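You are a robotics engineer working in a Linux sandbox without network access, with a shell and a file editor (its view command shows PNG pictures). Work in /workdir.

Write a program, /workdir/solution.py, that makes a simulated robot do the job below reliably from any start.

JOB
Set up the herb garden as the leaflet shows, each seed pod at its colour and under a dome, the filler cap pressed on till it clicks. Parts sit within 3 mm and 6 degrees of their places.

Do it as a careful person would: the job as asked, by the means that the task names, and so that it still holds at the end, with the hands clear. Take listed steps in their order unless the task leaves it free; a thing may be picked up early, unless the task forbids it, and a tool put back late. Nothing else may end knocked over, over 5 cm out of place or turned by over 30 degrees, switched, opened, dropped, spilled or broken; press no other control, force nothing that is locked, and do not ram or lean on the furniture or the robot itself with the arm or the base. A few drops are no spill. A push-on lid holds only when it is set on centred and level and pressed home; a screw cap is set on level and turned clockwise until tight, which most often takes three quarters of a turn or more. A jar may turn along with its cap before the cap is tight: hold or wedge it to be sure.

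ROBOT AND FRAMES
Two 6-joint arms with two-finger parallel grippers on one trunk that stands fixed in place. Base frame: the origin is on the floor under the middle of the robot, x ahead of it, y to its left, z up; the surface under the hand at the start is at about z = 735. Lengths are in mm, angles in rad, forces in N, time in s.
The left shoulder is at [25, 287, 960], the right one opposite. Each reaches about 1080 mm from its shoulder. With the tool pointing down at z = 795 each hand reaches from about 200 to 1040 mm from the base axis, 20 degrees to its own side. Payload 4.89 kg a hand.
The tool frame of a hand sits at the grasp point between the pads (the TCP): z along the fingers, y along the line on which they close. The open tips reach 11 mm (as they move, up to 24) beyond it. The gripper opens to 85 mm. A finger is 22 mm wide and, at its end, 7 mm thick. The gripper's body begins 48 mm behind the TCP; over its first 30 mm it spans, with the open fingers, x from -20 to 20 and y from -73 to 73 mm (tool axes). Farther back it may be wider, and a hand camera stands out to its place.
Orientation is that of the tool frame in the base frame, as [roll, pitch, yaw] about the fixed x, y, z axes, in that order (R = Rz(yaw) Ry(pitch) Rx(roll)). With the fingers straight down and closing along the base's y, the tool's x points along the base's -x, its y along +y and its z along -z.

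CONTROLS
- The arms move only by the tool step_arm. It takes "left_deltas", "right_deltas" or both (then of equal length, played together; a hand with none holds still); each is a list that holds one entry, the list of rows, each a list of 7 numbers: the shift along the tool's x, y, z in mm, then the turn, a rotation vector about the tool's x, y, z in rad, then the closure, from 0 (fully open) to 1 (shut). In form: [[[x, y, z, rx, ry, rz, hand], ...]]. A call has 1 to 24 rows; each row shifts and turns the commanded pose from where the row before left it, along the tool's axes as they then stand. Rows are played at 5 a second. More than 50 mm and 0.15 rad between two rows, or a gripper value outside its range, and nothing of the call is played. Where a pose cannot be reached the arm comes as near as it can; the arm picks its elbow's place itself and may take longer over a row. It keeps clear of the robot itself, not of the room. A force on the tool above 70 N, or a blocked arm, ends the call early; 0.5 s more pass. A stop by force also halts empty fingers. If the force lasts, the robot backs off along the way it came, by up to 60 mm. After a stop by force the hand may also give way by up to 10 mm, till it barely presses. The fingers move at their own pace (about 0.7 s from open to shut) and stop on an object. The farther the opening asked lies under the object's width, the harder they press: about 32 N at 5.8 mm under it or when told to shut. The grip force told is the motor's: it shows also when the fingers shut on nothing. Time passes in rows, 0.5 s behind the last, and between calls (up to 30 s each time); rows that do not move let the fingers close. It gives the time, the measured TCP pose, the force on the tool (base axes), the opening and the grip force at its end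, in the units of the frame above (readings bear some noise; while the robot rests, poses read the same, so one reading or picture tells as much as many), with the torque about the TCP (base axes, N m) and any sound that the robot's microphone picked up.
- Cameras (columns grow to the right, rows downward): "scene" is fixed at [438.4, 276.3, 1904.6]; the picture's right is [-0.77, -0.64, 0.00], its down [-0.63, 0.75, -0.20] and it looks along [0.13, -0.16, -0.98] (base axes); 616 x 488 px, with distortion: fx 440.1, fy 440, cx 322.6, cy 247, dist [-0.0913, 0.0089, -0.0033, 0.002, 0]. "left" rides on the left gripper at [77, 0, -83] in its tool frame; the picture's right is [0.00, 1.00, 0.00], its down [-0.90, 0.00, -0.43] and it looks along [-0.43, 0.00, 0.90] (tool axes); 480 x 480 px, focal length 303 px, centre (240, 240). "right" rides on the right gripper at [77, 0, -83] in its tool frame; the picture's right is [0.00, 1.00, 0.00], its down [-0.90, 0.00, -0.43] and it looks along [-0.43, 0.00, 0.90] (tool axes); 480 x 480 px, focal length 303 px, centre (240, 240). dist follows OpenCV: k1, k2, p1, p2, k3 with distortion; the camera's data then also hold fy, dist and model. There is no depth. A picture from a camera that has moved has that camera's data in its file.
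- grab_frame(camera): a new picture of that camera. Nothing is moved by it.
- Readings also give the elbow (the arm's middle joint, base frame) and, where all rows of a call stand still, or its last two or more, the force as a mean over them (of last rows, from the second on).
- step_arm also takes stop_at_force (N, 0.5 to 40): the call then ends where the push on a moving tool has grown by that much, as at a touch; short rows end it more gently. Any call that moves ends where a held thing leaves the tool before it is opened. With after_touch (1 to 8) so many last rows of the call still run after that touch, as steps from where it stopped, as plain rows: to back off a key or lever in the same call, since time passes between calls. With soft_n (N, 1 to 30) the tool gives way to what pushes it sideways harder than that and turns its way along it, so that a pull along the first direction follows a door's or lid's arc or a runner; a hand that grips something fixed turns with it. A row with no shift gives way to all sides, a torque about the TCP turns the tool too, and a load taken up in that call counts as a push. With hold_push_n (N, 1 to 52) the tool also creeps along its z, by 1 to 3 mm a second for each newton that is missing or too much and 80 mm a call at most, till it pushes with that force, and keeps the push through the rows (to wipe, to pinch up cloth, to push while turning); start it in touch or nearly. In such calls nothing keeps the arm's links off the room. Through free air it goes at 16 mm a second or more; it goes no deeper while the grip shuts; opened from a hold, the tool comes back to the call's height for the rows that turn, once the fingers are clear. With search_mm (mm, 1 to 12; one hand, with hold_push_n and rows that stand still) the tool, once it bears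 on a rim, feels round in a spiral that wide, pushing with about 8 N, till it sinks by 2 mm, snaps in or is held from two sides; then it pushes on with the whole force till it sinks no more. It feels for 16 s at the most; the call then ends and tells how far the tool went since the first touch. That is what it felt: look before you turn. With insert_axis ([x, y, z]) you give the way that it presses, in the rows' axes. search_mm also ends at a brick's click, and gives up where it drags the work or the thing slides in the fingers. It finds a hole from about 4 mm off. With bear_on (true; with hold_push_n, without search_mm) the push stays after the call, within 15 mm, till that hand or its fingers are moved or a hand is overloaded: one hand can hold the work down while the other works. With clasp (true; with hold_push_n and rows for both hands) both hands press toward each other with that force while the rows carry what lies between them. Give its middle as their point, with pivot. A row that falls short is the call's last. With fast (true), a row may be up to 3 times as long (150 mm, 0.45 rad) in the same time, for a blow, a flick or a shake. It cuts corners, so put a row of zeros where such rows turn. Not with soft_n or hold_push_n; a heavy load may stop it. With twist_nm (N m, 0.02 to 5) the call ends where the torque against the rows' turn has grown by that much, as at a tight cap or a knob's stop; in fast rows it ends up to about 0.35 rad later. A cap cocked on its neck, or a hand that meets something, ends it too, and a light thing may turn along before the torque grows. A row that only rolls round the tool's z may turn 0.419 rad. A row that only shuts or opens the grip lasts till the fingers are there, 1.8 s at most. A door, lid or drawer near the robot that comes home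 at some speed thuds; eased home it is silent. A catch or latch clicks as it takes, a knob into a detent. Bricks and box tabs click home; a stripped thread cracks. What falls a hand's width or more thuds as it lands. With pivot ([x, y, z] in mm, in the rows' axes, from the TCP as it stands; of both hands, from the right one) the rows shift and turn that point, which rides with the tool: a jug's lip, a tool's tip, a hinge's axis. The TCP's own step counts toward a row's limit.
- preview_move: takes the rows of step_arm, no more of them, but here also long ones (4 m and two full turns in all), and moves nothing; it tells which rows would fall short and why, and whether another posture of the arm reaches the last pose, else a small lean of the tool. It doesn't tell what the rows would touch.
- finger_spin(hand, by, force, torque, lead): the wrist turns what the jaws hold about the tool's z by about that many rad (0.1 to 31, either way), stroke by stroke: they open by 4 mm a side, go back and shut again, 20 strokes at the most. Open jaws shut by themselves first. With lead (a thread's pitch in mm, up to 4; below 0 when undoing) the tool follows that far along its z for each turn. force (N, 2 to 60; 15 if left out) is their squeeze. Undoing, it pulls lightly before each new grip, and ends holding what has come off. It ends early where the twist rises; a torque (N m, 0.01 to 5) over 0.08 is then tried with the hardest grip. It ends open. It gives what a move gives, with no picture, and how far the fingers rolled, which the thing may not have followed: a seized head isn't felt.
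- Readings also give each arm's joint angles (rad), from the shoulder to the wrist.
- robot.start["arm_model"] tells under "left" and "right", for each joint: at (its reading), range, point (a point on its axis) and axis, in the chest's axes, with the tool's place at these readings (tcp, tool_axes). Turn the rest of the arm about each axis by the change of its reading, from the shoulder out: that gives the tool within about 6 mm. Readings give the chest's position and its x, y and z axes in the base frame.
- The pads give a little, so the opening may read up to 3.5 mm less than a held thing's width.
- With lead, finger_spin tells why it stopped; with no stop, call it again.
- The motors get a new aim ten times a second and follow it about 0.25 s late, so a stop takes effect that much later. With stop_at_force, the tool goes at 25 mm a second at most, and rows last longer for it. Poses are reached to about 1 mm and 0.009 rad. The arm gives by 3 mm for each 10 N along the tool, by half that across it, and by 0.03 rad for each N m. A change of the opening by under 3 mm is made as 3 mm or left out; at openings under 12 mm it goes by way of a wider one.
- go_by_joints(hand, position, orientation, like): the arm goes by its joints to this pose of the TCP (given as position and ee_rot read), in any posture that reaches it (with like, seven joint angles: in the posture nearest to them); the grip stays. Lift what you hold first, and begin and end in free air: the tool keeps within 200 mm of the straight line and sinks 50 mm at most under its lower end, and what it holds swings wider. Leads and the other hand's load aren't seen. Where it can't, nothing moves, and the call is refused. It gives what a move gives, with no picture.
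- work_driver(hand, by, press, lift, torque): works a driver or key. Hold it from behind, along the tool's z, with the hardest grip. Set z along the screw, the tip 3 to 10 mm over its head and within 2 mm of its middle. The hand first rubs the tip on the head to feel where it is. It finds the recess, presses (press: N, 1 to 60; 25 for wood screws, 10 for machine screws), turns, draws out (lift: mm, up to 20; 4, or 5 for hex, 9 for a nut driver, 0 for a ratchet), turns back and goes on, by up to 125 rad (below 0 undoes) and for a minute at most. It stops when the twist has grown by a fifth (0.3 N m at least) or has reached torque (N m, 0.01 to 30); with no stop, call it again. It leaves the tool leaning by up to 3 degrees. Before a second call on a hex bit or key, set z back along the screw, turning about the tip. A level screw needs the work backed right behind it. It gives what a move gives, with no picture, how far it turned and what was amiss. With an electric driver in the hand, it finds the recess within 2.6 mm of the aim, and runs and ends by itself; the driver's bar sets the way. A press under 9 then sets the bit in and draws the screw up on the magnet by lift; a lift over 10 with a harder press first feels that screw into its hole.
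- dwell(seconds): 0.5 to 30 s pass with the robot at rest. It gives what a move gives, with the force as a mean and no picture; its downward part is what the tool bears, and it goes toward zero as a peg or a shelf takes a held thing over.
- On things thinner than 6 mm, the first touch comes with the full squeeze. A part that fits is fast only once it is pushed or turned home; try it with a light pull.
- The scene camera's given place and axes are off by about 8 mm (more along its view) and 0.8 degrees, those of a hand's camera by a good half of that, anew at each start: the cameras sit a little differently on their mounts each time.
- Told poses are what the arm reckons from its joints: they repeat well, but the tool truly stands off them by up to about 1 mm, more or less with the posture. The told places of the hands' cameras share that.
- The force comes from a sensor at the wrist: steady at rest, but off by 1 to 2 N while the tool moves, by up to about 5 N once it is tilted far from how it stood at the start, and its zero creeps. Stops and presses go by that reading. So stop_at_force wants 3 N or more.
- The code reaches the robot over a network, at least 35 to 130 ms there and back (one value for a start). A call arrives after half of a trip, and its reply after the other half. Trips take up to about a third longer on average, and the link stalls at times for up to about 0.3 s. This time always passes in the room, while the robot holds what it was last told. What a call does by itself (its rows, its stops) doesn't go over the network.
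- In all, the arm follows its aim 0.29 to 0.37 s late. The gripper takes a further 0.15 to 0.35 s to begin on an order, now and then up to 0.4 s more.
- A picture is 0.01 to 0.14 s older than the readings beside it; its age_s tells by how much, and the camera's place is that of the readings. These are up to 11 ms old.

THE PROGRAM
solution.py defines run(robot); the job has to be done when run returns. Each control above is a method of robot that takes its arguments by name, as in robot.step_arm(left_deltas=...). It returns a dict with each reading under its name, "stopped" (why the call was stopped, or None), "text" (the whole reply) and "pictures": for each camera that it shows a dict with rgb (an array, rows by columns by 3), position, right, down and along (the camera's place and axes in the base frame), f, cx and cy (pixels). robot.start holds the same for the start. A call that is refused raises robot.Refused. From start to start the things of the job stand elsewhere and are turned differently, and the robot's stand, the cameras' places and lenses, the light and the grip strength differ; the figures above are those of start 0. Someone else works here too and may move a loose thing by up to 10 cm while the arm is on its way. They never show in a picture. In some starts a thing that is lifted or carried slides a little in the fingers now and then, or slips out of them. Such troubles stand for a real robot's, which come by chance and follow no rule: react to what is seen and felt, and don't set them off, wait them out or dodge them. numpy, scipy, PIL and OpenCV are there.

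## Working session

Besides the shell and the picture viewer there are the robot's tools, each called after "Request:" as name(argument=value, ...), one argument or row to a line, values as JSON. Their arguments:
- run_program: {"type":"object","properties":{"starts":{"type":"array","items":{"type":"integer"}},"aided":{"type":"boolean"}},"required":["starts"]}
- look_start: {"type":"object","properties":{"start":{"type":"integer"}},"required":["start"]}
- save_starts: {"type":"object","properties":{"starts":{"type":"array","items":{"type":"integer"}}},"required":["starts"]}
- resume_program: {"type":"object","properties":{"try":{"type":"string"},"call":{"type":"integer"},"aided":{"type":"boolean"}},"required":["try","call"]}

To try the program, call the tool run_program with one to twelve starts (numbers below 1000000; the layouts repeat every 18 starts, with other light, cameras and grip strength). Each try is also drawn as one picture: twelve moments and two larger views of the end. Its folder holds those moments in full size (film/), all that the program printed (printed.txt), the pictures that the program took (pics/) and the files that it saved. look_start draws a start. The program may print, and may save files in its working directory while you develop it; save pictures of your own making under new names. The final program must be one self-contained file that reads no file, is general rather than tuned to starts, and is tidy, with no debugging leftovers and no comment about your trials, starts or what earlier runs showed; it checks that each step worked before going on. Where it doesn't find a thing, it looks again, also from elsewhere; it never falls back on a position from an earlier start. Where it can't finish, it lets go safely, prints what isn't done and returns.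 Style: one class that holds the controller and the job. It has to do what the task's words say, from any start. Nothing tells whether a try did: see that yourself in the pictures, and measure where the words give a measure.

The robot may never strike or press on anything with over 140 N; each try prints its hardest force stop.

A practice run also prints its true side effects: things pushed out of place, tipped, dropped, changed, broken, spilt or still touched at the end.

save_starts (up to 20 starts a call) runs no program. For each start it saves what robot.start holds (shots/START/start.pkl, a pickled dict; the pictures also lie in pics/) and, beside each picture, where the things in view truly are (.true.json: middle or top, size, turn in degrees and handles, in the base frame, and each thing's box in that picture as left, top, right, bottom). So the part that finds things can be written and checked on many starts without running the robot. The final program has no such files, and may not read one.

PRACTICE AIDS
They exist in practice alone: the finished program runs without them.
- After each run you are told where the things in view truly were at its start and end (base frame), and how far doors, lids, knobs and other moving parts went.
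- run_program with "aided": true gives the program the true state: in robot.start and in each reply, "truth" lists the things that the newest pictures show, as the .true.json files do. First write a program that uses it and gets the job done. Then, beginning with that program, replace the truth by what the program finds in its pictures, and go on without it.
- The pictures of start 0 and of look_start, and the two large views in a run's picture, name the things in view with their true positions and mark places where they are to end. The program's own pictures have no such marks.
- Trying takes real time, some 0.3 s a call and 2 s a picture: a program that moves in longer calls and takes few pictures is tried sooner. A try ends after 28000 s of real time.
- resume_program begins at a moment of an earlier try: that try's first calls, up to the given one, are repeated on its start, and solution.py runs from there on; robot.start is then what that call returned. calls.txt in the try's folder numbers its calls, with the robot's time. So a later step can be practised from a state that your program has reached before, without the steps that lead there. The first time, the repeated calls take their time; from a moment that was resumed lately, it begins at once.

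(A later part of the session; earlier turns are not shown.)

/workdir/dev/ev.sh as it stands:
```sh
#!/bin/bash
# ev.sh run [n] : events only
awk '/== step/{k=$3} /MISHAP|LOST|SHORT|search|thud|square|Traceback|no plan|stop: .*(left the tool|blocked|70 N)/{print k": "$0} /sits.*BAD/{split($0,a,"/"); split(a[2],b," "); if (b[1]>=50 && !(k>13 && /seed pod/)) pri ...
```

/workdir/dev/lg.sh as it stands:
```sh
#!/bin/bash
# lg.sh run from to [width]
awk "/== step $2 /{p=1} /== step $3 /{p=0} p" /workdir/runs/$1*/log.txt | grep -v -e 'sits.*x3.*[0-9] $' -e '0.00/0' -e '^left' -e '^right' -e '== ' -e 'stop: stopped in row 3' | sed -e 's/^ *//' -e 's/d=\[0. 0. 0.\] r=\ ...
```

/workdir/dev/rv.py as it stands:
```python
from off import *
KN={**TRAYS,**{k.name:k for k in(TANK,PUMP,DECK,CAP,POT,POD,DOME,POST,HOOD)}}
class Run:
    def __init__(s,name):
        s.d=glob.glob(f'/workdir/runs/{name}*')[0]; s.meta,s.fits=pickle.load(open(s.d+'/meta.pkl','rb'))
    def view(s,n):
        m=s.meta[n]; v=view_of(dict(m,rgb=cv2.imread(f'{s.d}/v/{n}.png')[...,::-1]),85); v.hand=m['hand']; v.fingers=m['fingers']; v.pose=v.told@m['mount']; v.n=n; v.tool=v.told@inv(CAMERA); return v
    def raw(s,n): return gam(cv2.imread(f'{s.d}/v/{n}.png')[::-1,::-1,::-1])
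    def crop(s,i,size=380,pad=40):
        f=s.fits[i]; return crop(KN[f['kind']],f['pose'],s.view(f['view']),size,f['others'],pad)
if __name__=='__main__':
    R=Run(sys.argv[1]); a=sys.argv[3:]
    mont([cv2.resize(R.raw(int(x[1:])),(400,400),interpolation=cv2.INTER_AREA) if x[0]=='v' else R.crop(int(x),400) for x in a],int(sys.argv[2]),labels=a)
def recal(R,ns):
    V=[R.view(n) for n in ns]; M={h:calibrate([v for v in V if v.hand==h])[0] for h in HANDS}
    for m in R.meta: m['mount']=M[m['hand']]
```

Request:
run_program(
  starts=[15,17,19,21,22,24,29,28],
  aided=true,
)

```text
start 15: the program ran to its end; ended at 974 s after 436 calls; force stops 0; side effects: none; picture: runs/015_start15/film.png
truly, at the start (base frame, mm): herb garden tank middle [435.0, -63.0, 773.0], turned -81.0 degrees; water pump middle [303.0, 237.0, 761.0], turned -77.0 degrees; planting deck middle [536.0, 263.0, 751.0], turned -89.0 degrees; net pot middle [369.0, 380.0, 765.0], turned -168.0 degrees; basil seed pod middle [413.0, -418.0, 769.0], turned -91.0 degrees; sprouting dome middle [353.0, -259.0, 757.0], turned -91.0 degrees; net pot middle [419.0, 314.0, 765.0], turned -89.0 degrees; chives seed pod middle [415.0, -260.0, 769.0], turned -91.0 degrees; sprouting dome middle [317.0, -311.0, 757.0], turned -91.0 degrees; net pot middle [357.0, 243.0, 765.0], turned 4.0 degrees; dill seed pod middle [414.0, -366.0, 769.0], turned -91.0 degrees; sprouting dome middle [352.0, -365.0, 757.0], turned -91.0 degrees; net pot middle [420.0, 208.0, 765.0], turned -89.0 degrees; mint seed pod middle [413.0, -471.0, 769.0], turned -91.0 degrees; sprouting dome middle [315.0, -417.0, 757.0], turned -91.0 degrees; net pot middle [421.0, 155.0, 765.0], turned -89.0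 degrees
truly, at the end (base frame, mm): herb garden tank middle [435.0, -63.0, 773.0], turned -81.0 degrees; planting deck middle [422.0, -66.0, 817.0], turned -81.0 degrees; net pot middle [403.0, -21.0, 797.0], turned 138.0 degrees; sprouting dome middle [410.0, -68.0, 829.0], turned -66.0 degrees; net pot middle [418.0, -116.0, 797.0], turned -157.0 degrees; chives seed pod middle [402.0, -21.0, 805.0], turned -22.0 degrees; sprouting dome middle [403.0, -22.0, 829.0], turned 8.0 degrees; net pot middle [410.0, -68.0, 797.0], turned -3.0 degrees; dill seed pod middle [410.0, -68.0, 805.0], turned -37.0 degrees; sprouting dome middle [417.0, -116.0, 829.0], turned -8.0 degrees; net pot middle [395.0, 28.0, 797.0], turned -109.0 degrees; mint seed pod middle [418.0, -114.0, 805.0], turned 23.0 degrees; sprouting dome middle [426.0, -162.0, 829.0], turned -6.0 degrees; net pot middle [426.0, -162.0, 797.0], turned -138.0 degrees; chilli seed pod middle [426.0, -162.0, 805.0], turned -22.0 degrees; sprouting dome middle [395.0, 28.0, 829.0], turned -165.0 degrees
The herb garden is set up.

start 17: the program ran to its end; ended at 1406 s after 591 calls; force stops 0; side effects: none; picture: runs/015_start17/film.png
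truly, at the start (base frame, mm): herb garden tank middle [715.0, 25.0, 773.0], turned -88.0 degrees; water pump middle [546.0, 406.0, 761.0], turned 77.0 degrees; planting deck middle [774.0, 366.0, 751.0], turned -90.0 degrees; net pot middle [656.0, 471.0, 765.0], turned -90.0 degrees; basil seed pod middle [633.0, -324.0, 769.0], turned 102.0 degrees; sprouting dome middle [607.0, -167.0, 757.0], turned -90.0 degrees; net pot middle [657.0, 418.0, 765.0], turned -90.0 degrees; chives seed pod middle [669.0, -167.0, 769.0], turned -90.0 degrees; sprouting dome middle [571.0, -219.0, 757.0], turned -90.0 degrees; net pot middle [657.0, 365.0, 765.0], turned -90.0 degrees; dill seed pod middle [669.0, -272.0, 769.0], turned -90.0 degrees; sprouting dome middle [607.0, -272.0, 757.0], turned -90.0 degrees; net pot middle [657.0, 313.0, 765.0], turned -90.0 degrees; mint seed pod middle [758.0, -424.0, 765.0], turned 81.0 degrees; sprouting dome middle [571.0, -325.0, 757.0], turned -90.0 degrees; net pot middle [563.0, 254.0, 765.0], turned -74.0 degrees
truly, at the end (base frame, mm): herb garden tank middle [715.0, 25.0, 773.0], turned -88.0 degrees; planting deck middle [702.0, 24.0, 817.0], turned -88.0 degrees; net pot middle [687.0, 118.0, 797.0], turned -178.0 degrees; basil seed pod middle [687.0, 119.0, 805.0], turned 162.0 degrees; sprouting dome middle [690.0, 23.0, 829.0], turned -71.0 degrees; net pot middle [689.0, 71.0, 797.0], turned 154.0 degrees; chives seed pod middle [688.0, 71.0, 805.0], turned -28.0 degrees; sprouting dome middle [692.0, -26.0, 829.0], turned -27.0 degrees; net pot middle [690.0, 23.0, 797.0], turned -148.0 degrees; dill seed pod middle [690.0, 24.0, 805.0], turned -42.0 degrees; sprouting dome middle [693.0, -74.0, 829.0],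 turned -13.0 degrees; net pot middle [692.0, -25.0, 797.0], turned -147.0 degrees; mint seed pod middle [691.0, -25.0, 805.0], turned 165.0 degrees; sprouting dome middle [687.0, 117.0, 829.0], turned -11.0 degrees; net pot middle [693.0, -73.0, 797.0], turned -148.0 degrees; chilli seed pod middle [692.0, -72.0, 805.0], turned -29.0 degrees
Stopped: there is no way to bring the lamp post to its place. Not done: lamp post, lamp hood

start 19: the program ran to its end; ended at 1076 s after 489 calls; force stops 0; side effects: none; picture: runs/015_start19/film.png
truly, at the start (base frame, mm): herb garden tank middle [699.0, -7.0, 773.0], turned 173.0 degrees; water pump middle [637.0, 356.0, 761.0], turned -4.0 degrees; planting deck middle [849.0, 304.0, 751.0], turned -91.0 degrees; net pot middle [735.0, 413.0, 765.0], turned -91.0 degrees; basil seed pod middle [722.0, -385.0, 769.0], turned -88.0 degrees; sprouting dome middle [654.0, -229.0, 757.0], turned -88.0 degrees; net pot middle [734.0, 360.0, 765.0], turned -91.0 degrees; chives seed pod middle [716.0, -227.0, 769.0], turned -88.0 degrees; sprouting dome middle [620.0, -283.0, 757.0], turned -88.0 degrees; net pot middle [732.0, 307.0, 765.0], turned -91.0 degrees; dill seed pod middle [720.0, -332.0, 769.0], turned -88.0 degrees; sprouting dome middle [658.0, -335.0, 757.0], turned -88.0 degrees; net pot middle [618.0, 410.0, 765.0], turned 89.0 degrees; mint seed pod middle [725.0, -438.0, 769.0], turned -88.0 degrees; sprouting dome middle [625.0, -389.0, 757.0], turned -88.0 degrees; net pot middle [730.0, 202.0, 765.0], turned -91.0 degrees
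truly, at the end (base frame, mm): herb garden tank middle [698.0, -7.0, 773.0], turned 173.0 degrees; planting deck middle [700.0, 7.0, 817.0], turned 173.0 degrees; net pot middle [702.0, 18.0, 797.0], turned 143.0 degrees; basil seed pod middle [798.0, 6.0, 805.0], turned -55.0 degrees; sprouting dome middle [703.0, 18.0, 829.0], turned -81.0 degrees; net pot middle [797.0, 6.0, 797.0], turned -99.0 degrees; chives seed pod middle [751.0, 13.0, 805.0], turned -64.0 degrees; sprouting dome middle [797.0, 6.0, 829.0], turned -78.0 degrees; net pot middle [750.0, 13.0, 797.0], turned -145.0 degrees; dill seed pod middle [702.0, 18.0, 805.0], turned -49.0 degrees; sprouting dome middle [605.0, 31.0, 829.0], turned -79.0 degrees; net pot middle [654.0, 24.0, 797.0], turned 65.0 degrees; mint seed pod middle [655.0, 24.0, 805.0], turned -64.0 degrees; sprouting dome middle [654.0, 24.0, 829.0], turned -80.0 degrees; net pot middle [606.0, 31.0, 797.0], turned -31.0 degrees; chilli seed pod middle [606.0, 31.0, 805.0], turned -65.0 degrees
The herb garden is set up.

start 21: the program ran to its end; ended at 1001 s after 469 calls; force stops 0; side effects: none; picture: runs/015_start21/film.png
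truly, at the start (base frame, mm): herb garden tank middle [433.0, -10.0, 773.0], turned -82.0 degrees; water pump middle [297.0, 339.0, 761.0], turned -70.0 degrees; planting deck middle [527.0, 306.0, 751.0], turned -92.0 degrees; net pot middle [360.0, 439.0, 759.0], turned -126.0 degrees; basil seed pod middle [396.0, -366.0, 769.0], turned -150.0 degrees; sprouting dome middle [372.0, -206.0, 757.0], turned -92.0 degrees; net pot middle [412.0, 363.0, 765.0], turned -92.0 degrees; chives seed pod middle [434.0, -208.0, 769.0], turned -92.0 degrees; sprouting dome middle [334.0, -257.0, 757.0], turned -92.0 degrees; net pot middle [410.0, 311.0, 765.0], turned -92.0 degrees; dill seed pod middle [430.0, -314.0, 769.0], turned -92.0 degrees; sprouting dome middle [368.0, -311.0, 757.0], turned -92.0 degrees; net pot middle [408.0, 258.0, 765.0], turned -92.0 degrees; mint seed pod middle [426.0, -419.0, 769.0], turned -92.0 degrees; sprouting dome middle [330.0, -363.0, 757.0], turned -92.0 degrees; net pot middle [405.0, 205.0, 765.0], turned -92.0 degrees
truly, at the end (base frame, mm): herb garden tank middle [433.0, -10.0, 773.0], turned -82.0 degrees; planting deck middle [420.0, -11.0, 817.0], turned -82.0 degrees; net pot middle [423.0, -107.0, 797.0], turned 98.0 degrees; sprouting dome middle [416.0, -62.0, 829.0], turned -55.0 degrees; net pot middle [395.0, 81.0, 797.0], turned -174.0 degrees; chives seed pod middle [401.0, 36.0, 805.0], turned -24.0 degrees; sprouting dome middle [409.0, -13.0, 829.0], turned -115.0 degrees; net pot middle [401.0, 34.0, 797.0], turned 172.0 degrees; sprouting dome middle [394.0, 81.0, 829.0], turned -22.0 degrees; net pot middle [409.0, -13.0, 797.0], turned -157.0 degrees; sprouting dome middle [401.0, 35.0, 829.0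], turned -10.0 degrees; net pot middle [416.0, -61.0, 797.0], turned -143.0 degrees; sprouting dome middle [423.0, -107.0, 829.0], turned -7.0 degrees; lamp post middle [492.0, -1.0, 857.0], turned 98.0 degrees; grow lamp hood middle [441.0, -8.0, 941.0], turned -82.0 degrees; filler cap middle [456.0, -6.0, 826.0], turned -88.0 degrees
The herb garden is set up.

start 22: the program ran to its end; ended at 1206 s after 529 calls; force stops 0; side effects: none; picture: runs/015_start22/film.png
truly, at the start (base frame, mm): herb garden tank middle [617.0, 36.0, 773.0], turned -90.0 degrees; water pump middle [464.0, 372.0, 761.0], turned 6.0 degrees; planting deck middle [691.0, 366.0, 751.0], turned -88.0 degrees; net pot middle [571.0, 468.0, 765.0], turned -88.0 degrees; basil seed pod middle [571.0, -328.0, 769.0], turned -88.0 degrees; sprouting dome middle [503.0, -172.0, 757.0], turned -88.0 degrees; net pot middle [526.0, 452.0, 755.0], turned -16.0 degrees; chives seed pod middle [595.0, -174.0, 769.0], turned -164.0 degrees; sprouting dome middle [469.0, -226.0, 757.0], turned -88.0 degrees; net pot middle [573.0, 362.0, 765.0], turned -89.0 degrees; dill seed pod middle [569.0, -275.0, 769.0], turned -88.0 degrees; sprouting dome middle [507.0, -278.0, 757.0], turned -88.0 degrees; net pot middle [575.0, 310.0, 765.0], turned -88.0 degrees; mint seed pod middle [573.0, -381.0, 769.0], turned -88.0 degrees; sprouting dome middle [473.0, -332.0, 757.0], turned -88.0 degrees; net pot middle [577.0, 257.0, 765.0], turned -88.0 degrees
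truly, at the end (base frame, mm): herb garden tank middle [617.0, 36.0, 773.0], turned -90.0 degrees; planting deck middle [604.0, 35.0, 817.0], turned -90.0 degrees; net pot middle [592.0, -14.0, 797.0], turned -167.0 degrees; basil seed pod middle [592.0, 129.0, 805.0], turned -28.0 degrees; sprouting dome middle [592.0, 82.0, 829.0], turned -28.0 degrees; net pot middle [593.0, -62.0, 797.0], turned 124.0 degrees; chives seed pod middle [591.0, 82.0, 805.0], turned -105.0 degrees; sprouting dome middle [591.0, 130.0, 829.0], turned -12.0 degrees; net pot middle [592.0, 83.0, 797.0], turned -168.0 degrees; dill seed pod middle [593.0, 34.0, 805.0], turned -45.0 degrees; sprouting dome middle [592.0, 34.0, 829.0], turned -36.0 degrees; net pot middle [592.0, 34.0, 797.0], turned -167.0 degrees; mint seed pod middle [592.0, -14.0, 805.0], turned -28.0 degrees; sprouting dome middle [593.0, -62.0, 829.0], turned -10.0 degrees; net pot middle [591.0, 130.0, 797.0], turned -163.0 degrees; chilli seed pod middle [592.0, -62.0, 805.0], turned -145.0 degrees
The herb garden is set up.

start 24: the program ran to its end; ended at 914 s after 440 calls; force stops 0; side effects: none; picture: runs/015_start24/film.png
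truly, at the start (base frame, mm): herb garden tank middle [608.0, 43.0, 773.0], turned -96.0 degrees; water pump middle [457.0, 339.0, 761.0], turned 91.0 degrees; planting deck middle [686.0, 356.0, 751.0], turned -92.0 degrees; net pot middle [572.0, 466.0, 765.0], turned -92.0 degrees; basil seed pod middle [570.0, -318.0, 769.0], turned -90.0 degrees; sprouting dome middle [508.0, -159.0, 757.0], turned -90.0 degrees; net pot middle [571.0, 413.0, 765.0], turned -92.0 degrees; chives seed pod middle [570.0, -159.0, 769.0], turned -90.0 degrees; sprouting dome middle [472.0, -212.0, 757.0], turned -90.0 degrees; net pot middle [480.0, 398.0, 765.0], turned -75.0 degrees; dill seed pod middle [570.0, -265.0, 769.0], turned -90.0 degrees; sprouting dome middle [508.0, -265.0, 757.0], turned -90.0 degrees; net pot middle [567.0, 308.0, 765.0], turned -92.0 degrees; mint seed pod middle [570.0, -371.0, 769.0], turned -90.0 degrees; sprouting dome middle [472.0, -318.0, 757.0], turned -90.0 degrees; net pot middle [565.0, 255.0, 765.0], turned -92.0 degrees
truly, at the end (base frame, mm): herb garden tank middle [607.0, 43.0, 773.0], turned -96.0 degrees; planting deck middle [594.0, 43.0, 817.0], turned -96.0 degrees; net pot middle [571.0, -51.0, 797.0], turned 143.0 degrees; basil seed pod middle [592.0, 142.0, 805.0], turned -34.0 degrees; sprouting dome middle [592.0, 140.0, 829.0], turned -52.0 degrees; net pot middle [581.0, 45.0, 797.0], turned -37.0 degrees; chives seed pod middle [588.0, 92.0, 805.0], turned -36.0 degrees; sprouting dome middle [587.0, 91.0, 829.0], turned -19.0 degrees; net pot middle [577.0, -2.0, 797.0], turned -82.0 degrees; dill seed pod middle [581.0, 44.0, 805.0], turned -50.0 degrees; sprouting dome middle [578.0, -3.0, 829.0], turned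 -22.0 degrees; net pot middle [592.0, 141.0, 797.0], turned -174.0 degrees; mint seed pod middle [577.0, -2.0, 805.0], turned -37.0 degrees; sprouting dome middle [571.0, -51.0, 829.0], turned -34.0 degrees; net pot middle [587.0, 92.0, 797.0], turned -102.0 degrees; chilli seed pod middle [571.0, -51.0, 805.0], turned -37.0 degrees
The herb garden is set up.

start 29: the program ran to its end; ended at 892 s after 422 calls; force stops 0; side effects: none; picture: runs/015_start29/film.png
truly, at the start (base frame, mm): herb garden tank middle [480.0, 140.0, 773.0], turned -90.0 degrees; water pump middle [336.0, 472.0, 761.0], turned -80.0 degrees; planting deck middle [548.0, 437.0, 751.0], turned -91.0 degrees; net pot middle [433.0, 545.0, 765.0], turned -91.0 degrees; basil seed pod middle [414.0, -238.0, 769.0], turned -87.0 degrees; sprouting dome middle [345.0, -83.0, 757.0], turned -87.0 degrees; net pot middle [432.0, 493.0, 765.0], turned -91.0 degrees; chives seed pod middle [438.0, -83.0, 769.0], turned -142.0 degrees; sprouting dome middle [312.0, -137.0, 757.0], turned -87.0 degrees; net pot middle [352.0, 411.0, 765.0], turned 113.0 degrees; dill seed pod middle [412.0, -186.0, 769.0], turned -87.0 degrees; sprouting dome middle [350.0, -188.0, 757.0], turned -87.0 degrees; net pot middle [429.0, 387.0, 765.0], turned -91.0 degrees; mint seed pod middle [417.0, -291.0, 769.0], turned -87.0 degrees; sprouting dome middle [316.0, -243.0, 757.0], turned -87.0 degrees; net pot middle [391.0, 314.0, 765.0], turned 79.0 degrees
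truly, at the end (base frame, mm): herb garden tank middle [480.0, 140.0, 773.0], turned -90.0 degrees; planting deck middle [467.0, 139.0, 817.0], turned -90.0 degrees; net pot middle [455.0, 139.0, 797.0], turned -154.0 degrees; sprouting dome middle [455.0, 139.0, 829.0], turned -71.0 degrees; net pot middle [455.0, 236.0, 797.0], turned 164.0 degrees; sprouting dome middle [455.0, 235.0, 829.0], turned -57.0 degrees; net pot middle [454.0, 92.0, 797.0], turned 52.0 degrees; sprouting dome middle [455.0, 92.0, 829.0], turned -13.0 degrees; net pot middle [455.0, 44.0, 797.0], turned 178.0 degrees; sprouting dome middle [456.0, 187.0, 829.0], turned -58.0 degrees; net pot middle [455.0, 186.0, 797.0], turned 34.0 degrees; chilli seed pod middle [454.0, 45.0, 805.0], turned -42.0 degrees; sprouting dome middle [455.0, 45.0, 829.0], turned 54.0 degrees; lamp post middle [540.0, 140.0, 857.0], turned 90.0 degrees; grow lamp hood middle [488.0, 140.0, 940.0], turned -90.0 degrees; filler cap middle [504.0, 139.0, 826.0], turned -61.0 degrees
The herb garden is set up.

start 28: the program ran to its end; ended at 885 s after 430 calls; force stops 0; side effects: none; picture: runs/015_start28/film.png
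truly, at the start (base frame, mm): herb garden tank middle [411.0, -22.0, 773.0], turned -89.0 degrees; water pump middle [255.0, 325.0, 761.0], turned -79.0 degrees; planting deck middle [468.0, 283.0, 751.0], turned -91.0 degrees; net pot middle [354.0, 391.0, 765.0], turned -91.0 degrees; basil seed pod middle [370.0, -383.0, 769.0], turned -88.0 degrees; sprouting dome middle [303.0, -226.0, 757.0], turned -88.0 degrees; net pot middle [353.0, 339.0, 765.0], turned -91.0 degrees; chives seed pod middle [365.0, -224.0, 769.0], turned -88.0 degrees; sprouting dome middle [269.0, -280.0, 757.0], turned -88.0 degrees; net pot middle [351.0, 286.0, 765.0], turned -91.0 degrees; dill seed pod middle [400.0, -322.0, 769.0], turned -83.0 degrees; sprouting dome middle [307.0, -332.0, 757.0], turned -88.0 degrees; net pot middle [279.0, 249.0, 765.0], turned -80.0 degrees; mint seed pod middle [372.0, -435.0, 769.0], turned -88.0 degrees; sprouting dome middle [272.0, -386.0, 757.0], turned -88.0 degrees; net pot middle [349.0, 180.0, 765.0], turned -91.0 degrees
truly, at the end (base frame, mm): herb garden tank middle [411.0, -22.0, 773.0], turned -89.0 degrees; planting deck middle [398.0, -23.0, 817.0], turned -89.0 degrees; net pot middle [388.0, -119.0, 797.0], turned -164.0 degrees; basil seed pod middle [385.0, 73.0, 805.0], turned -26.0 degrees; sprouting dome middle [387.0, -71.0, 829.0], turned -42.0 degrees; net pot middle [385.0, -24.0, 797.0], turned -44.0 degrees; chives seed pod middle [387.0, 25.0, 805.0], turned -26.0 degrees; sprouting dome middle [386.0, 26.0, 829.0], turned -41.0 degrees; net pot middle [384.0, 73.0, 797.0], turned -131.0 degrees; dill seed pod middle [385.0, -23.0, 805.0], turned -37.0 degrees; sprouting dome middle [385.0, -23.0, 829.0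], turned -43.0 degrees; net pot middle [387.0, -71.0, 797.0], turned -108.0 degrees; mint seed pod middle [386.0, -70.0, 805.0], turned -25.0 degrees; sprouting dome middle [387.0, -120.0, 829.0], turned -11.0 degrees; net pot middle [385.0, 25.0, 797.0], turned -133.0 degrees; chilli seed pod middle [387.0, -119.0, 805.0], turned -26.0 degrees
The herb garden is set up.
```

```bash
cd /workdir/dev; for s in 15 19 21 22 24 29 28; do echo "-- $s"; ./ev.sh 015_start$s 14; done; echo "-- 17"; ./lg.sh 015_start17 18 99 170 | grep -v "^sits" | head -60
```

```text
-- 15
1: touch 4.0
1: LOST lamp post (590.0,-159.0,750.0 y90.0 t90.0)
15: touch 11.2
18: touch 18.7
18: touch 17.0
18: touch 10.6
18: touch 9.6
19: square 0.7239500782750661
-- 19
2: touch 9.2
2: touch 8.6
2: search [-0.8 -0.6 0.9] : it sank and bears ag [-1.3, 1.6, -0.3]
5: stop: stopped in row 7 (left hand): the held thing left the tool; the commanded pose is now the measured on
5: LOST net pot (686.7,101.8,819.0 y-4.9 t0.4)
5: MISHAP the net pot slipped out of the fingers
7: LOST net pot (610.0,-94.4,746.9 y-90.0 t80.0)
15: touch -5.1
19: heard 455 thud
19: stop: stopped in row 7 (right hand): the held thing left the tool; the commanded pose is now the measured 
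19: LOST lamp hood (890.4,-326.6,941.2 y-87.8 t0.6)
19: MISHAP the lamp hood slipped out of the fingers
19: square 0.3659631743252431
-- 21
0: LOST lamp post (570.0,-99.0,750.0 y90.0 t90.0)
2: touch 8.5
7: SHORT (420.5,-121.0,894.0 y83.3 t135.0) (630.8,381.8,969.8 y135.3 t132.8) time: 493.6
7: MISHAP the left hand was stopped on its way
18: touch 59.8
18: touch 5.0
19: square -0.19199077083004554
-- 22
0: LOST pump (470.0,140.0,735.0 y45.0 t0.0)
1: LOST lamp post (450.0,139.0,742.0 y0.0 t90.0)
2: touch 8.7
7: LOST net pot (750.0,114.4,746.9 y147.1 t80.0)
13: touch 9.3
18: LOST lamp post (451.3,142.7,736.9 y-0.2 t86.1)
18: MISHAP the fingers did not get hold of the lamp post
18: touch 55.7
18: search [-0.9 0.1 7.8] [0.3, 0.2, -0.8]
18: touch 55.1
18: MISHAP the lamp post did not go down into its place
18: touch 36.0
18: touch 33.9
18: touch 33.6
-- 24
0: touch 8.9
0: touch 8.8
0: search [-0.5 0.3 1.2] : it sank and bears ag [-1.7, 0.8, -7.9]
1: LOST deck (686.2,356.3,739.0 y-91.9 t0.0)
1: MISHAP the fingers did not get hold of the deck
1: touch 7.0
1: touch 3.7
1: search [ 0.4 0.6 -1.7] : it sank and bears ag [-2.6, -1.3, -3.9]
19: square 0.3082912162536986
-- 29
18: touch 53.2
18: touch 52.3
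18: search [-0.1 1.5 2.7] : it sank and bears ag [0.7, -0.1, -22.1]
19: square 0.7747673410082474
-- 28
19: LOST lamp hood (545.1,-323.7,744.2 y-88.1 t8.2)
19: MISHAP the fingers did not get hold of the lamp hood
19: square -0.5541550074433912
-- 17
no plan
register v179 0.70/3285 d=[-0.1 -0. -0.4] yaw 0.01
no plan
LOST lamp post (903.9,63.3,769.4 y-0.0 t90.6)
MISHAP there is no way to bring the lamp post to its place
found lamp post (910.5,-123.5,768.0 y171.8 t92.3) 0.45
no plan
LOST lamp post (910.5,-123.5,768.0 y171.8 t92.3)
MISHAP there is no way to bring the lamp post to its place
found lamp post (901.8,-136.1,782.1 y177.3 t90.0) 0.44
no plan
LOST lamp post (901.8,-136.1,782.1 y177.3 t90.0)
MISHAP there is no way to bring the lamp post to its place
found lamp post (896.9,-149.9,787.5 y-27.4 t97.6) 0.45
no plan
LOST lamp post (896.9,-149.9,787.5 y-27.4 t97.6)
MISHAP there is no way to bring the lamp post to its place
found lamp post (910.4,-134.1,767.6 y171.7 t92.1) 0.45
no plan
LOST lamp post (910.4,-134.1,767.6 y171.7 t92.1)
MISHAP there is no way to bring the lamp post to its place
not found lamp post [('(891.2,-119.9,802.8 y-13.1 t94.1)', np.float64(0.43)), ('(905.2,-132.6,764.1 y2.4 t87.9)', np.float64(0.43))]
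found lamp post (919.3,61.5,750.4 y-2.1 t90.2) 0.45
no plan
LOST lamp post (919.3,61.5,750.4 y-2.1 t90.2)
MISHAP there is no way to bring the lamp post to its place
not found lamp post [('(911.7,-134.3,751.7 y-4.0 t90.5)', np.float64(0.43)), ('(916.3,-148.7,753.7 y31.2 t78.0)', np.float64(0.43))]
found lamp post (904.6,84.4,769.3 y-0.1 t90.6) 0.47
no plan
LOST lamp post (904.6,84.4,769.3 y-0.1 t90.6)
MISHAP there is no way to bring the lamp post to its place
END calls 591 real=1875 cpu=284
```

```bash
cd /workdir/dev; grep -n "post" ../runs/015_start17/log.txt | head -8 | cut -c1-200; grep -n "found lamp post" ../runs/014_start17/log.txt | head; ./ev.sh 015_start17 10; echo; ./lg.sh 015_start28 19 99 150 | grep -v "^sits" | head -12; echo; ./lg.sh 015_start22 18 19 150 | grep -v "^sits"; echo; ./lg.sh 015_start21 7 8 400 | grep -v "^sits" | head -30
```

```text
27:   found lamp post (566.2,459.6,739.2 y89.4 t0.0) 0.5
133:   LOST lamp post (566.2,459.6,739.2 y89.4 t0.0)
135:   not found lamp post [('(852.7,270.2,762.5 y178.8 t91.3)', np.float64(0.35)), ('(848.4,481.4,761.1 y-178.9 t90.0)', np.float64(0.34))]
137:   not found lamp post [('(853.6,410.9,753.7 y1.5 t90.2)', np.float64(0.4)), ('(867.4,414.5,748.5 y-179.6 t88.9)', np.float64(0.4))]
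138:   not found lamp post [('(904.0,256.9,762.5 y2.5 t92.6)', np.float64(0.43)), ('(894.0,258.7,775.2 y3.3 t92.7)', np.float64(0.41))]
139:   found lamp post (903.9,63.3,769.4 y-0.0 t90.6) 0.48
424:== step 18 lamp post call 502 t=1082 real=1459 cpu=135
445:== step 18 lamp post call 509 t=1108 real=1493 cpu=148
27:   found lamp post (566.3,459.6,739.2 y89.7 t0.0) 0.51
0: touch 9.3
0: touch 8.9
0: search [0.3 0.6 2.6] : it sank and bears ag [-2.1, -0.9, -7.6]
1: touch 7.8
1: search [0.1 0.3 1.5] : it sank and bears ag [-0.5, 0.3, -6.4]
2: LOST filler cap (540.0,309.0,739.2 y-0.4 t0.0)
2: MISHAP the fingers did not get hold of the filler cap
2: LOST filler cap (540.6,309.3,739.2 y-0.1 t0.0)
2: MISHAP the fingers did not get hold of the filler cap
2: touch 9.0

plan lamp hood(538.8,-323.9,739.5 y-88.2 t0.0) right c4 (3,1) w33 o49/49 lean 0/0
register v127 0.68/3610 d=[0.3 0.1 0.1] yaw 0.01
plan lamp hood(538.8,-323.9,739.5 y-88.2 t0.0) right c4 (3,1) w33 o49/49 lean 0/0
confirm#154 lamp hood v128 0.81/261 d=[ 0.2 -0.5 -0. ] r=[-0. 0. -0.]
grip True 32.9 35.0 [ 0.9 -0.6 1.5]
hold 0.12 gain 0.28 moved 13.4 d=[-5.2 -0. 1.7] r=[ 0. -8. -0.]
held#155 lamp hood v129 0.40/72 
LOST lamp hood (545.1,-323.7,744.2 y-88.1 t8.2)
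MISHAP the fingers did not get hold of the lamp hood
found lamp hood (508.2,-324.9,739.5 y-88.2 t0.0) 0.79
plan lamp hood(508.2,-324.9,739.5 y-88.2 t0.0) right c4 (3,1) w33 o49/49 lean 0/0
confirm#156 lamp hood v135 0.81/264 d=[ 0. -0.2 -0. ] r=[-0. 0. -0.1]

plan lamp post(451.9,139.9,740.6 y-0.5 t89.3) left c42 (16,15) w30 o46/46 lean 36/54
register v141 0.68/3553 d=[ 0.4 -0.7 0.2] yaw -0.08
plan lamp post(451.9,139.9,740.6 y-0.5 t89.3) left c42 (16,15) w30 o46/46 lean 36/54
confirm#137 lamp post v142 0.74/100 d=[-0.2 -0.3 -0.2] r=[ 0. 0. -0.]
grip True 30.4 40.1 [-0.2 -1.5 0.4]
hold 0.35 gain 0.32 moved 8.2 d=[ 5.6 -0.2 -1. ] r=[ 0.2 -3. -0.3]
held#138 lamp post v143 0.67/63 
LOST lamp post (451.3,142.7,736.9 y-0.2 t86.1)
MISHAP the fingers did not get hold of the lamp post
found lamp post (450.9,139.8,740.8 y-0.0 t89.4) 0.58
plan lamp post(450.9,139.8,740.8 y-0.0 t89.4) left c39 (14,15) w30 o46/46 lean 36/54
confirm#139 lamp post v149 0.73/100 d=[ 0.4 -0.4 0.3] r=[ 0. 0. -0.1]
grip True 30.4 33.5 [-0.4 -1.6 1.4]
hold 0.44 gain 0.26 moved 2.7 d=[ 1.3 -0.1 0.9] r=[ 0.2 -0.9 -0.3]
held#140 lamp post v150 0.69/62 
hold 0.57 gain 0.13 moved 3.2 d=[-1.5 0.2 1.4] r=[ 0.1 1.2 -0.1]
held#141 lamp post v151 0.57/62 
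register v151 0.75/29 d=[-0.3 0.6 -0. ] yaw 0.00
aim [59.1 0.06 43.35] 30.4
touch 55.7 [-0.4 0.5] [-0.2 0.1 1.3] 30.4 32.9
touch 55.7 [-0.2 0. ] [-0.5 0.3 1.6] 30.4 32.6
search [-0.9 0.1 7.8] [0.3, 0.2, -0.8]
touch 55.1 [-0.4 0. ] [-0.3 0.1 1.7] 30.0 40.3
touch 55.1 [-0.1 0.1] [-0.6 -0.1 1.1] 30.0 40.6
MISHAP the lamp post did not go down into its place
plan lamp post(678.0,35.5,831.0 y90.7 t0.2) left c30 (15,15) w30 o46/46 lean 53/53
register v154 0.71/3466 d=[ 0.2 -0.3 0. ] yaw 0.10
plan lamp post(525.7,489.5,919.5 y90.3 t0.2) left c31 (16,15) w30 o46/46 lean 53/53
hold 0.52 gain 0.21 moved 6.7 d=[-3.3 -0.1 1.7] r=[-0.2 3.1 0.3]
held#160 lamp post v155 0.73/67 
register v155 0.63/20 d=[-0. 0.3 -0. ] yaw 0.00
aim [59.27 -0.33 43.8 ] 30.0
hold 0.67 gain 0.06 moved 1.0 d=[-0.8 -0. -0.1] r=[-0. -0.1 0.1]
held#161 lamp post v156 0.74/65 
register v156 0.55/31 d=[0.5 0.4 0. ] yaw 0.00
aim [54.49 0.55 36.16] 30.0
touch 36.0 [-0.4 0.6] [-0.7 0.5 -0.3] 30.0 40.4
touch 33.9 [0.3 0.1] [-0.2 0.4 1.3] 30.0 40.2
touch 33.6 [ 0. -0.1] [0.1 0.3 0.6] 30.0 39.7
search [-0.3 0.1 2.5] : it sank and bears ag [3.7, 0.1, -32.1]
touch 1.6 [0. 0.] [0.3 0.2 1.2] 30.0 40.0

plan net pot(383.0,428.8,750.5 y153.8 t71.3) left c41 (28,13) w38 o47/54 lean 56/45
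confirm#46 net pot v71 0.84/111 d=[ 1. 0.3 -0.6] r=[-0. -0.3 -0.2] TRUE d=[-0.3 -0.5 0.4] t71
grip True 35.3 8.3 [ 0.7 -0.7 1.6]
hold 0.79 gain -0.00 moved 0.0 d=[-0. 0. 0.] r=[-0. -0. -0.]
held#47 net pot v72 0.42/59 TRUE d=[-0.4 0.1 0.9] t71
SHORT (420.5,-121.0,894.0 y83.3 t135.0) (630.8,381.8,969.8 y135.3 t132.8) time: 493.6
MISHAP the left hand was stopped on its way
plan net pot(628.1,326.8,930.2 y95.2 t59.3) left c25 (12,13) w38 o54/54 lean 47/45
register v75 0.69/2981 d=[-0.3 0.2 -0.9] yaw 0.03
plan net pot(365.0,385.8,1025.4 y95.2 t59.3) left c25 (13,13) w38 o54/54 lean 47/45
hold 0.66 gain 0.01 moved 0.2 d=[ 0.1 0. -0.1] r=[-0. 0.1 -0. ]
held#55 net pot v76 0.37/59 TRUE d=[-0.6 -0.2 1.6] t1
register v76 0.77/827 d=[0.1 0.1 0.1] yaw 0.01
aim [-39.73 2.21 38.2 ] 35.3
hold 0.64 gain 0.00 moved 0.2 d=[ 0.1 0. -0.1] r=[-0. 0. -0.]
held#56 net pot v77 0.38/59 TRUE d=[ 0.2 -0. 1.3] t1
register v77 0.77/825 d=[ 0. -0.3 0.1] yaw 0.01
aim [-33.84 0.32 32.89] 35.3
hold 0.65 gain 0.00 moved 0.2 d=[ 0.1 0. -0.1] r=[-0. 0. -0.]
held#57 net pot v78 0.37/59 TRUE d=[ 0.1 -0.3 1.4] t0
register v78 0.77/830 d=[0. 0.1 0.1] yaw 0.01
aim [-33.01 -0.69 33.82] 35.3
touch 1.5 [0.5 0.1] [-0.8 -1.6 0.5] 35.3 8.1
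```

```bash
cd /workdir/dev; sed -n 72,142p ../runs/015_start17/log.txt | grep -v "sits\|touch\|aim\|register" | sed -e 's/  */ /g' | cut -c1-190; grep -h -B3 "did not get hold" ../runs/015*/log.txt | grep "held#" | cut -c1-80
```

```text
== step 2 filler cap call 85 t=195 real=320 cpu=38
 plan filler cap(540.0,309.3,739.2 y-0.6 t0.0) left c9 (8,1) w33 o49/49 lean 0/0
== step 2 filler cap call 91 t=207 real=333 cpu=40
 plan filler cap(540.0,309.3,739.2 y-0.6 t0.0) left c9 (8,1) w33 o49/49 lean 0/0
 confirm#12 filler cap v32 0.84/57 d=[ 0.2 0. -0. ] r=[-0. 0. -0.2]
 grip True 35.7 32.4 [-3.5 0.3 2.6]
 LOST filler cap (540.0,309.0,739.2 y-0.4 t0.0)
 MISHAP the fingers did not get hold of the filler cap
== step 2 filler cap call 97 t=228 real=359 cpu=41
 found filler cap (540.3,309.0,739.2 y-0.1 t0.0) 0.77
== step 2 filler cap call 107 t=248 real=378 cpu=42
 plan filler cap(540.3,309.0,739.2 y-0.1 t0.0) left c10 (9,1) w33 o49/49 lean 0/0
 confirm#13 filler cap v38 0.83/57 d=[-0.3 -0.3 0. ] r=[-0. 0. -0.]
 grip True 35.7 33.1 [-2.6 0.4 1.1]
 LOST filler cap (540.6,309.3,739.2 y-0.1 t0.0)
 MISHAP the fingers did not get hold of the filler cap
== step 2 filler cap call 114 t=272 real=407 cpu=43
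 found filler cap (541.6,309.4,739.2 y-0.9 t0.0) 0.79
== step 2 filler cap call 124 t=290 real=426 cpu=44
 plan filler cap(541.6,309.4,739.2 y-0.9 t0.0) left c11 (7,4) w33 o49/49 lean 24/24
 confirm#14 filler cap v44 0.75/52 d=[ 0.3 0.3 -0.2] r=[-0.1 0. -0.3]
 grip True 32.9 29.0 [ 1. -0.5 1.9]
 hold 0.62 gain 0.09 moved 0.9 d=[-0.5 0. 0.7] r=[-0. -0.2 -0. ]
 held#15 filler cap v45 0.42/30 d=[0. 0. 0.] r=[0. 0. 0.]
 hold 0.65 gain 0.05 moved 0.4 d=[0. 0.1 0.3] r=[-0. -0.3 0. ]
 held#16 filler cap v46 0.66/41 d=[0. 0. 0.] r=[0. 0. 0.]
 hold 0.63 gain 0.04 moved 0.3 d=[ 0.3 0. -0.1] r=[ 0. -0.1 -0. ]
 held#17 filler cap v47 0.62/41 d=[0. 0. 0.] r=[0. 0. 0.]
 hold 0.67 gain 0.04 moved 0.3 d=[ 0.3 0. -0.1] r=[ 0. -0.1 -0. ]
 held#18 filler cap v48 0.65/41 d=[0. 0. 0.] r=[0. 0. 0.]
 cap#19 filler cap v49 0.80/43 d=[-0. 0. -1.8] r=[0. 0. 0.]
 press 0.0 0.8 [0.3 0.6 3.4] 
 press 2.5 0.7 [-0.2 0.7 6.9] 
 press 5.0 0.6 [-1.9 1.6 12.6] 
 press 7.5 0.4 [-2.8 1.9 16.3] 
 heard 151 snap
 press 10.0 -0.4 [-4.6 2.9 20. ] snap
== step 3 net pot call 154 t=343 real=497 cpu=46
 plan net pot(656.6,417.7,739.2 y0.6 t0.0) left c3 (1,2) w38 o54/54 lean 0/0
== step 3 net pot call 160 t=354 real=508 cpu=48
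 plan net pot(656.6,417.7,739.2 y0.6 t0.0) left c3 (1,2) w38 o54/54 lean 0/0
 confirm#24 net pot v54 0.89/92 d=[-3.3 -2.4 0. ] r=[-0. 0. -1.9] TRUE d=[-0.8 -0.3 0.2] t0
 LOST net pot (660.3,419.4,739.2 y2.4 t0.0)
 MISHAP the net pot is not where it was
== step 3 net pot call 162 t=359 real=513 cpu=48
 LOST lamp post (566.2,459.6,739.2 y89.4 t0.0)
 found net pot (660.6,419.6,739.2 y0.6 t0.0) 0.8
 not found lamp post [('(852.7,270.2,762.5 y178.8 t91.3)', np.float64(0.35)), ('(848.4,481.4,761.1 y-178.9 t90.0)', np.float64(0.34))]
== step 3 net pot call 172 t=377 real=537 cpu=57
 not found lamp post [('(853.6,410.9,753.7 y1.5 t90.2)', np.float64(0.4)), ('(867.4,414.5,748.5 y-179.6 t88.9)', np.float64(0.4))]
 not found lamp post [('(904.0,256.9,762.5 y2.5 t92.6)', np.float64(0.43)), ('(894.0,258.7,775.2 y3.3 t92.7)', np.float64(0.41))]
 found lamp post (903.9,63.3,769.4 y-0.0 t90.6) 0.48
== step 3 net pot call 203 t=469 real=652 cpu=98
 plan net pot(656.9,365.0,739.2 y-1.8 t0.0) left c3 (1,2) w38 o54/54 lean 0/0
 confirm#25 net pot v75 0.88/93 d=[-3.7 -3.3 0. ] r=[-0. 0. -1.4] TRUE d=[-0.7 0. 0.2] t0
   held#138 lamp post v143 0.67/63 d=[0. 0. 0.] r=[0. 0. 0.]
   held#155 lamp hood v129 0.40/72 d=[0. 0. 0.] r=[0. 0. 0.]
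```

```bash
cd /workdir/dev; python rv.py 015_start17 3 v3 v32 v34 v45 v55 v56 v57 v58 v59
```

```text
(no output)
```

View /tmp/m.png

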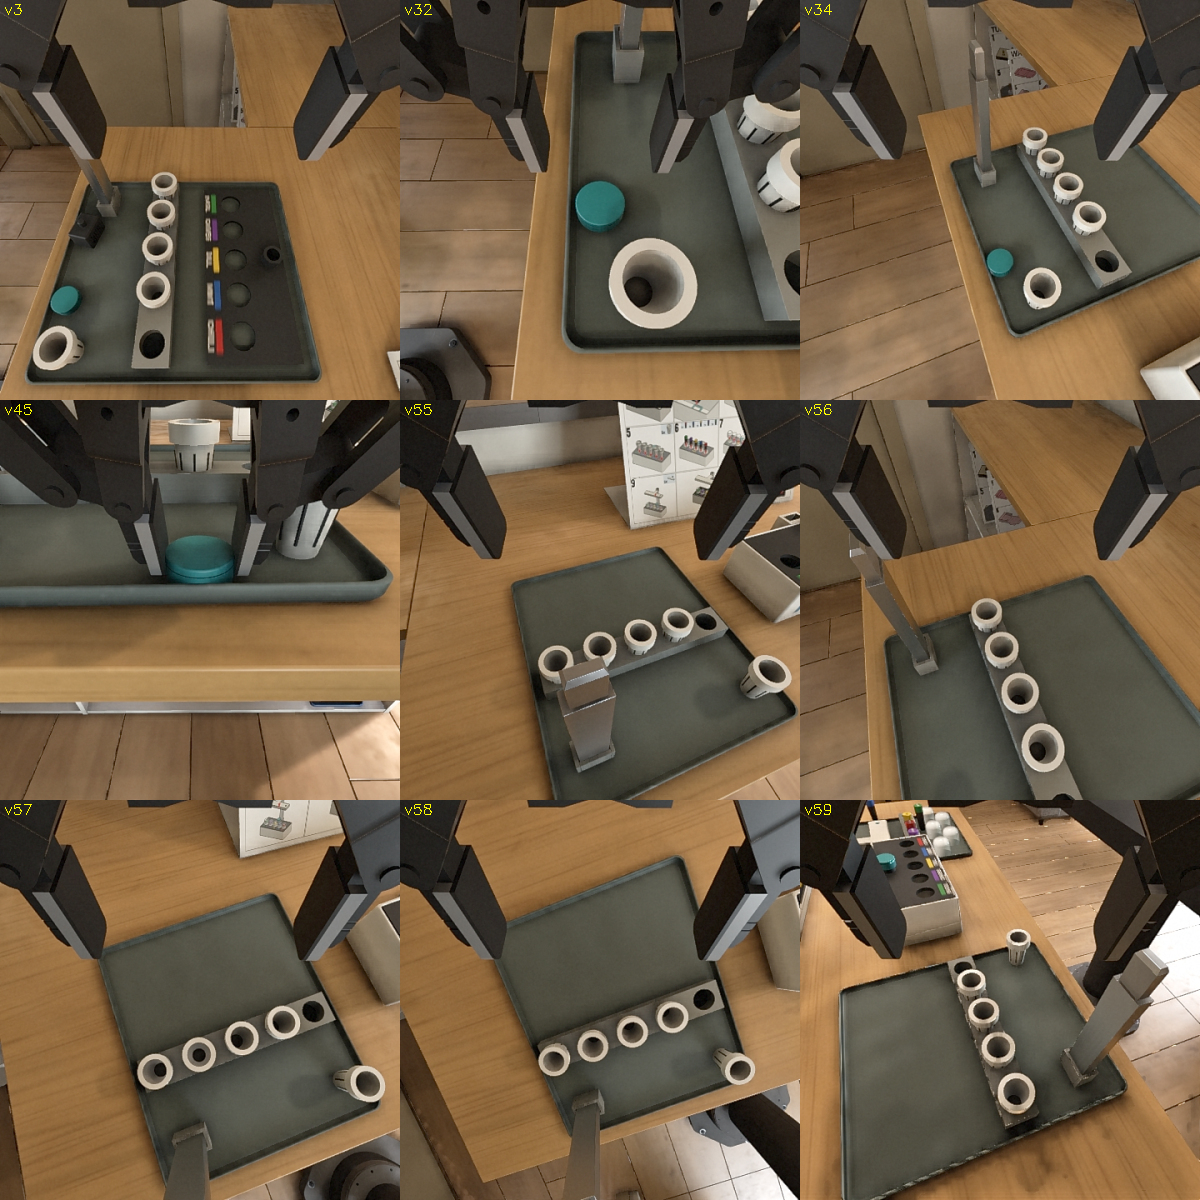

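```bash
cd /workdir/dev; grep -A22 "SHORT" ../runs/015_start21/log.txt | cut -c1-220 | head -14; grep -n "== step 7" ../runs/015_start21/log.txt; awk '$1+0>=196 && $1+0<=212' ../runs/015_start21/calls.txt | cut -c1-260
```

```text
   SHORT (420.5,-121.0,894.0 y83.3 t135.0) (630.8,381.8,969.8 y135.3 t132.8) time: 493.6
left_position: [630.8, 381.8, 969.8]
left_ee_rot: [-2.318, -0.044, 2.361]
left_contact_force: [0.0, -1.3, -0.4]
left_mean force: [0.35, -1.47, -0.62]
left_moment: [0.1, 0.04, -0.04]
left_grip_width: 35.3
left_grasp_force: 7.9
left_joint angles: [-0.309, 0.611, 0.0, 1.23, 1.066, 1.251, -1
   MISHAP the left hand was stopped on its way
== step 7 net pot call 220 t=495 real=800 cpu=148
   plan net pot(628.1,326.8,930.2 y95.2 t59.3)  left c25 (12,13) w38 o54/54 lean 47/45
   register v75 0.69/2981 d=[-0.3  0.2 -0.9] yaw 0.03
   sits#48 pump 0 v75x3 0.54/20 d=[0.3 1.8 0. ] y-0.2 t0.0 
184:== step 7 net pot call 211 t=464 real=758 cpu=139
200:== step 7 net pot call 220 t=495 real=800 cpu=148
210:== step 7 net pot call 227 t=511 real=825 cpu=150
196 435.1 s step_arm
197 435.2 s grab_frame
198 439.5 s step_arm
199 439.6 s grab_frame
200 443.4 s step_arm
201 445.4 s step_arm
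202 445.6 s grab_frame
203 447.9 s step_arm
204 451.6 s step_arm
205 451.7 s grab_frame
206 453.4 s step_arm
207 458.3 s step_arm
208 459.8 s step_arm
209 461.7 s step_arm
210 463.8 s step_arm
211 463.9 s grab_frame
212 477.1 s step_arm
```

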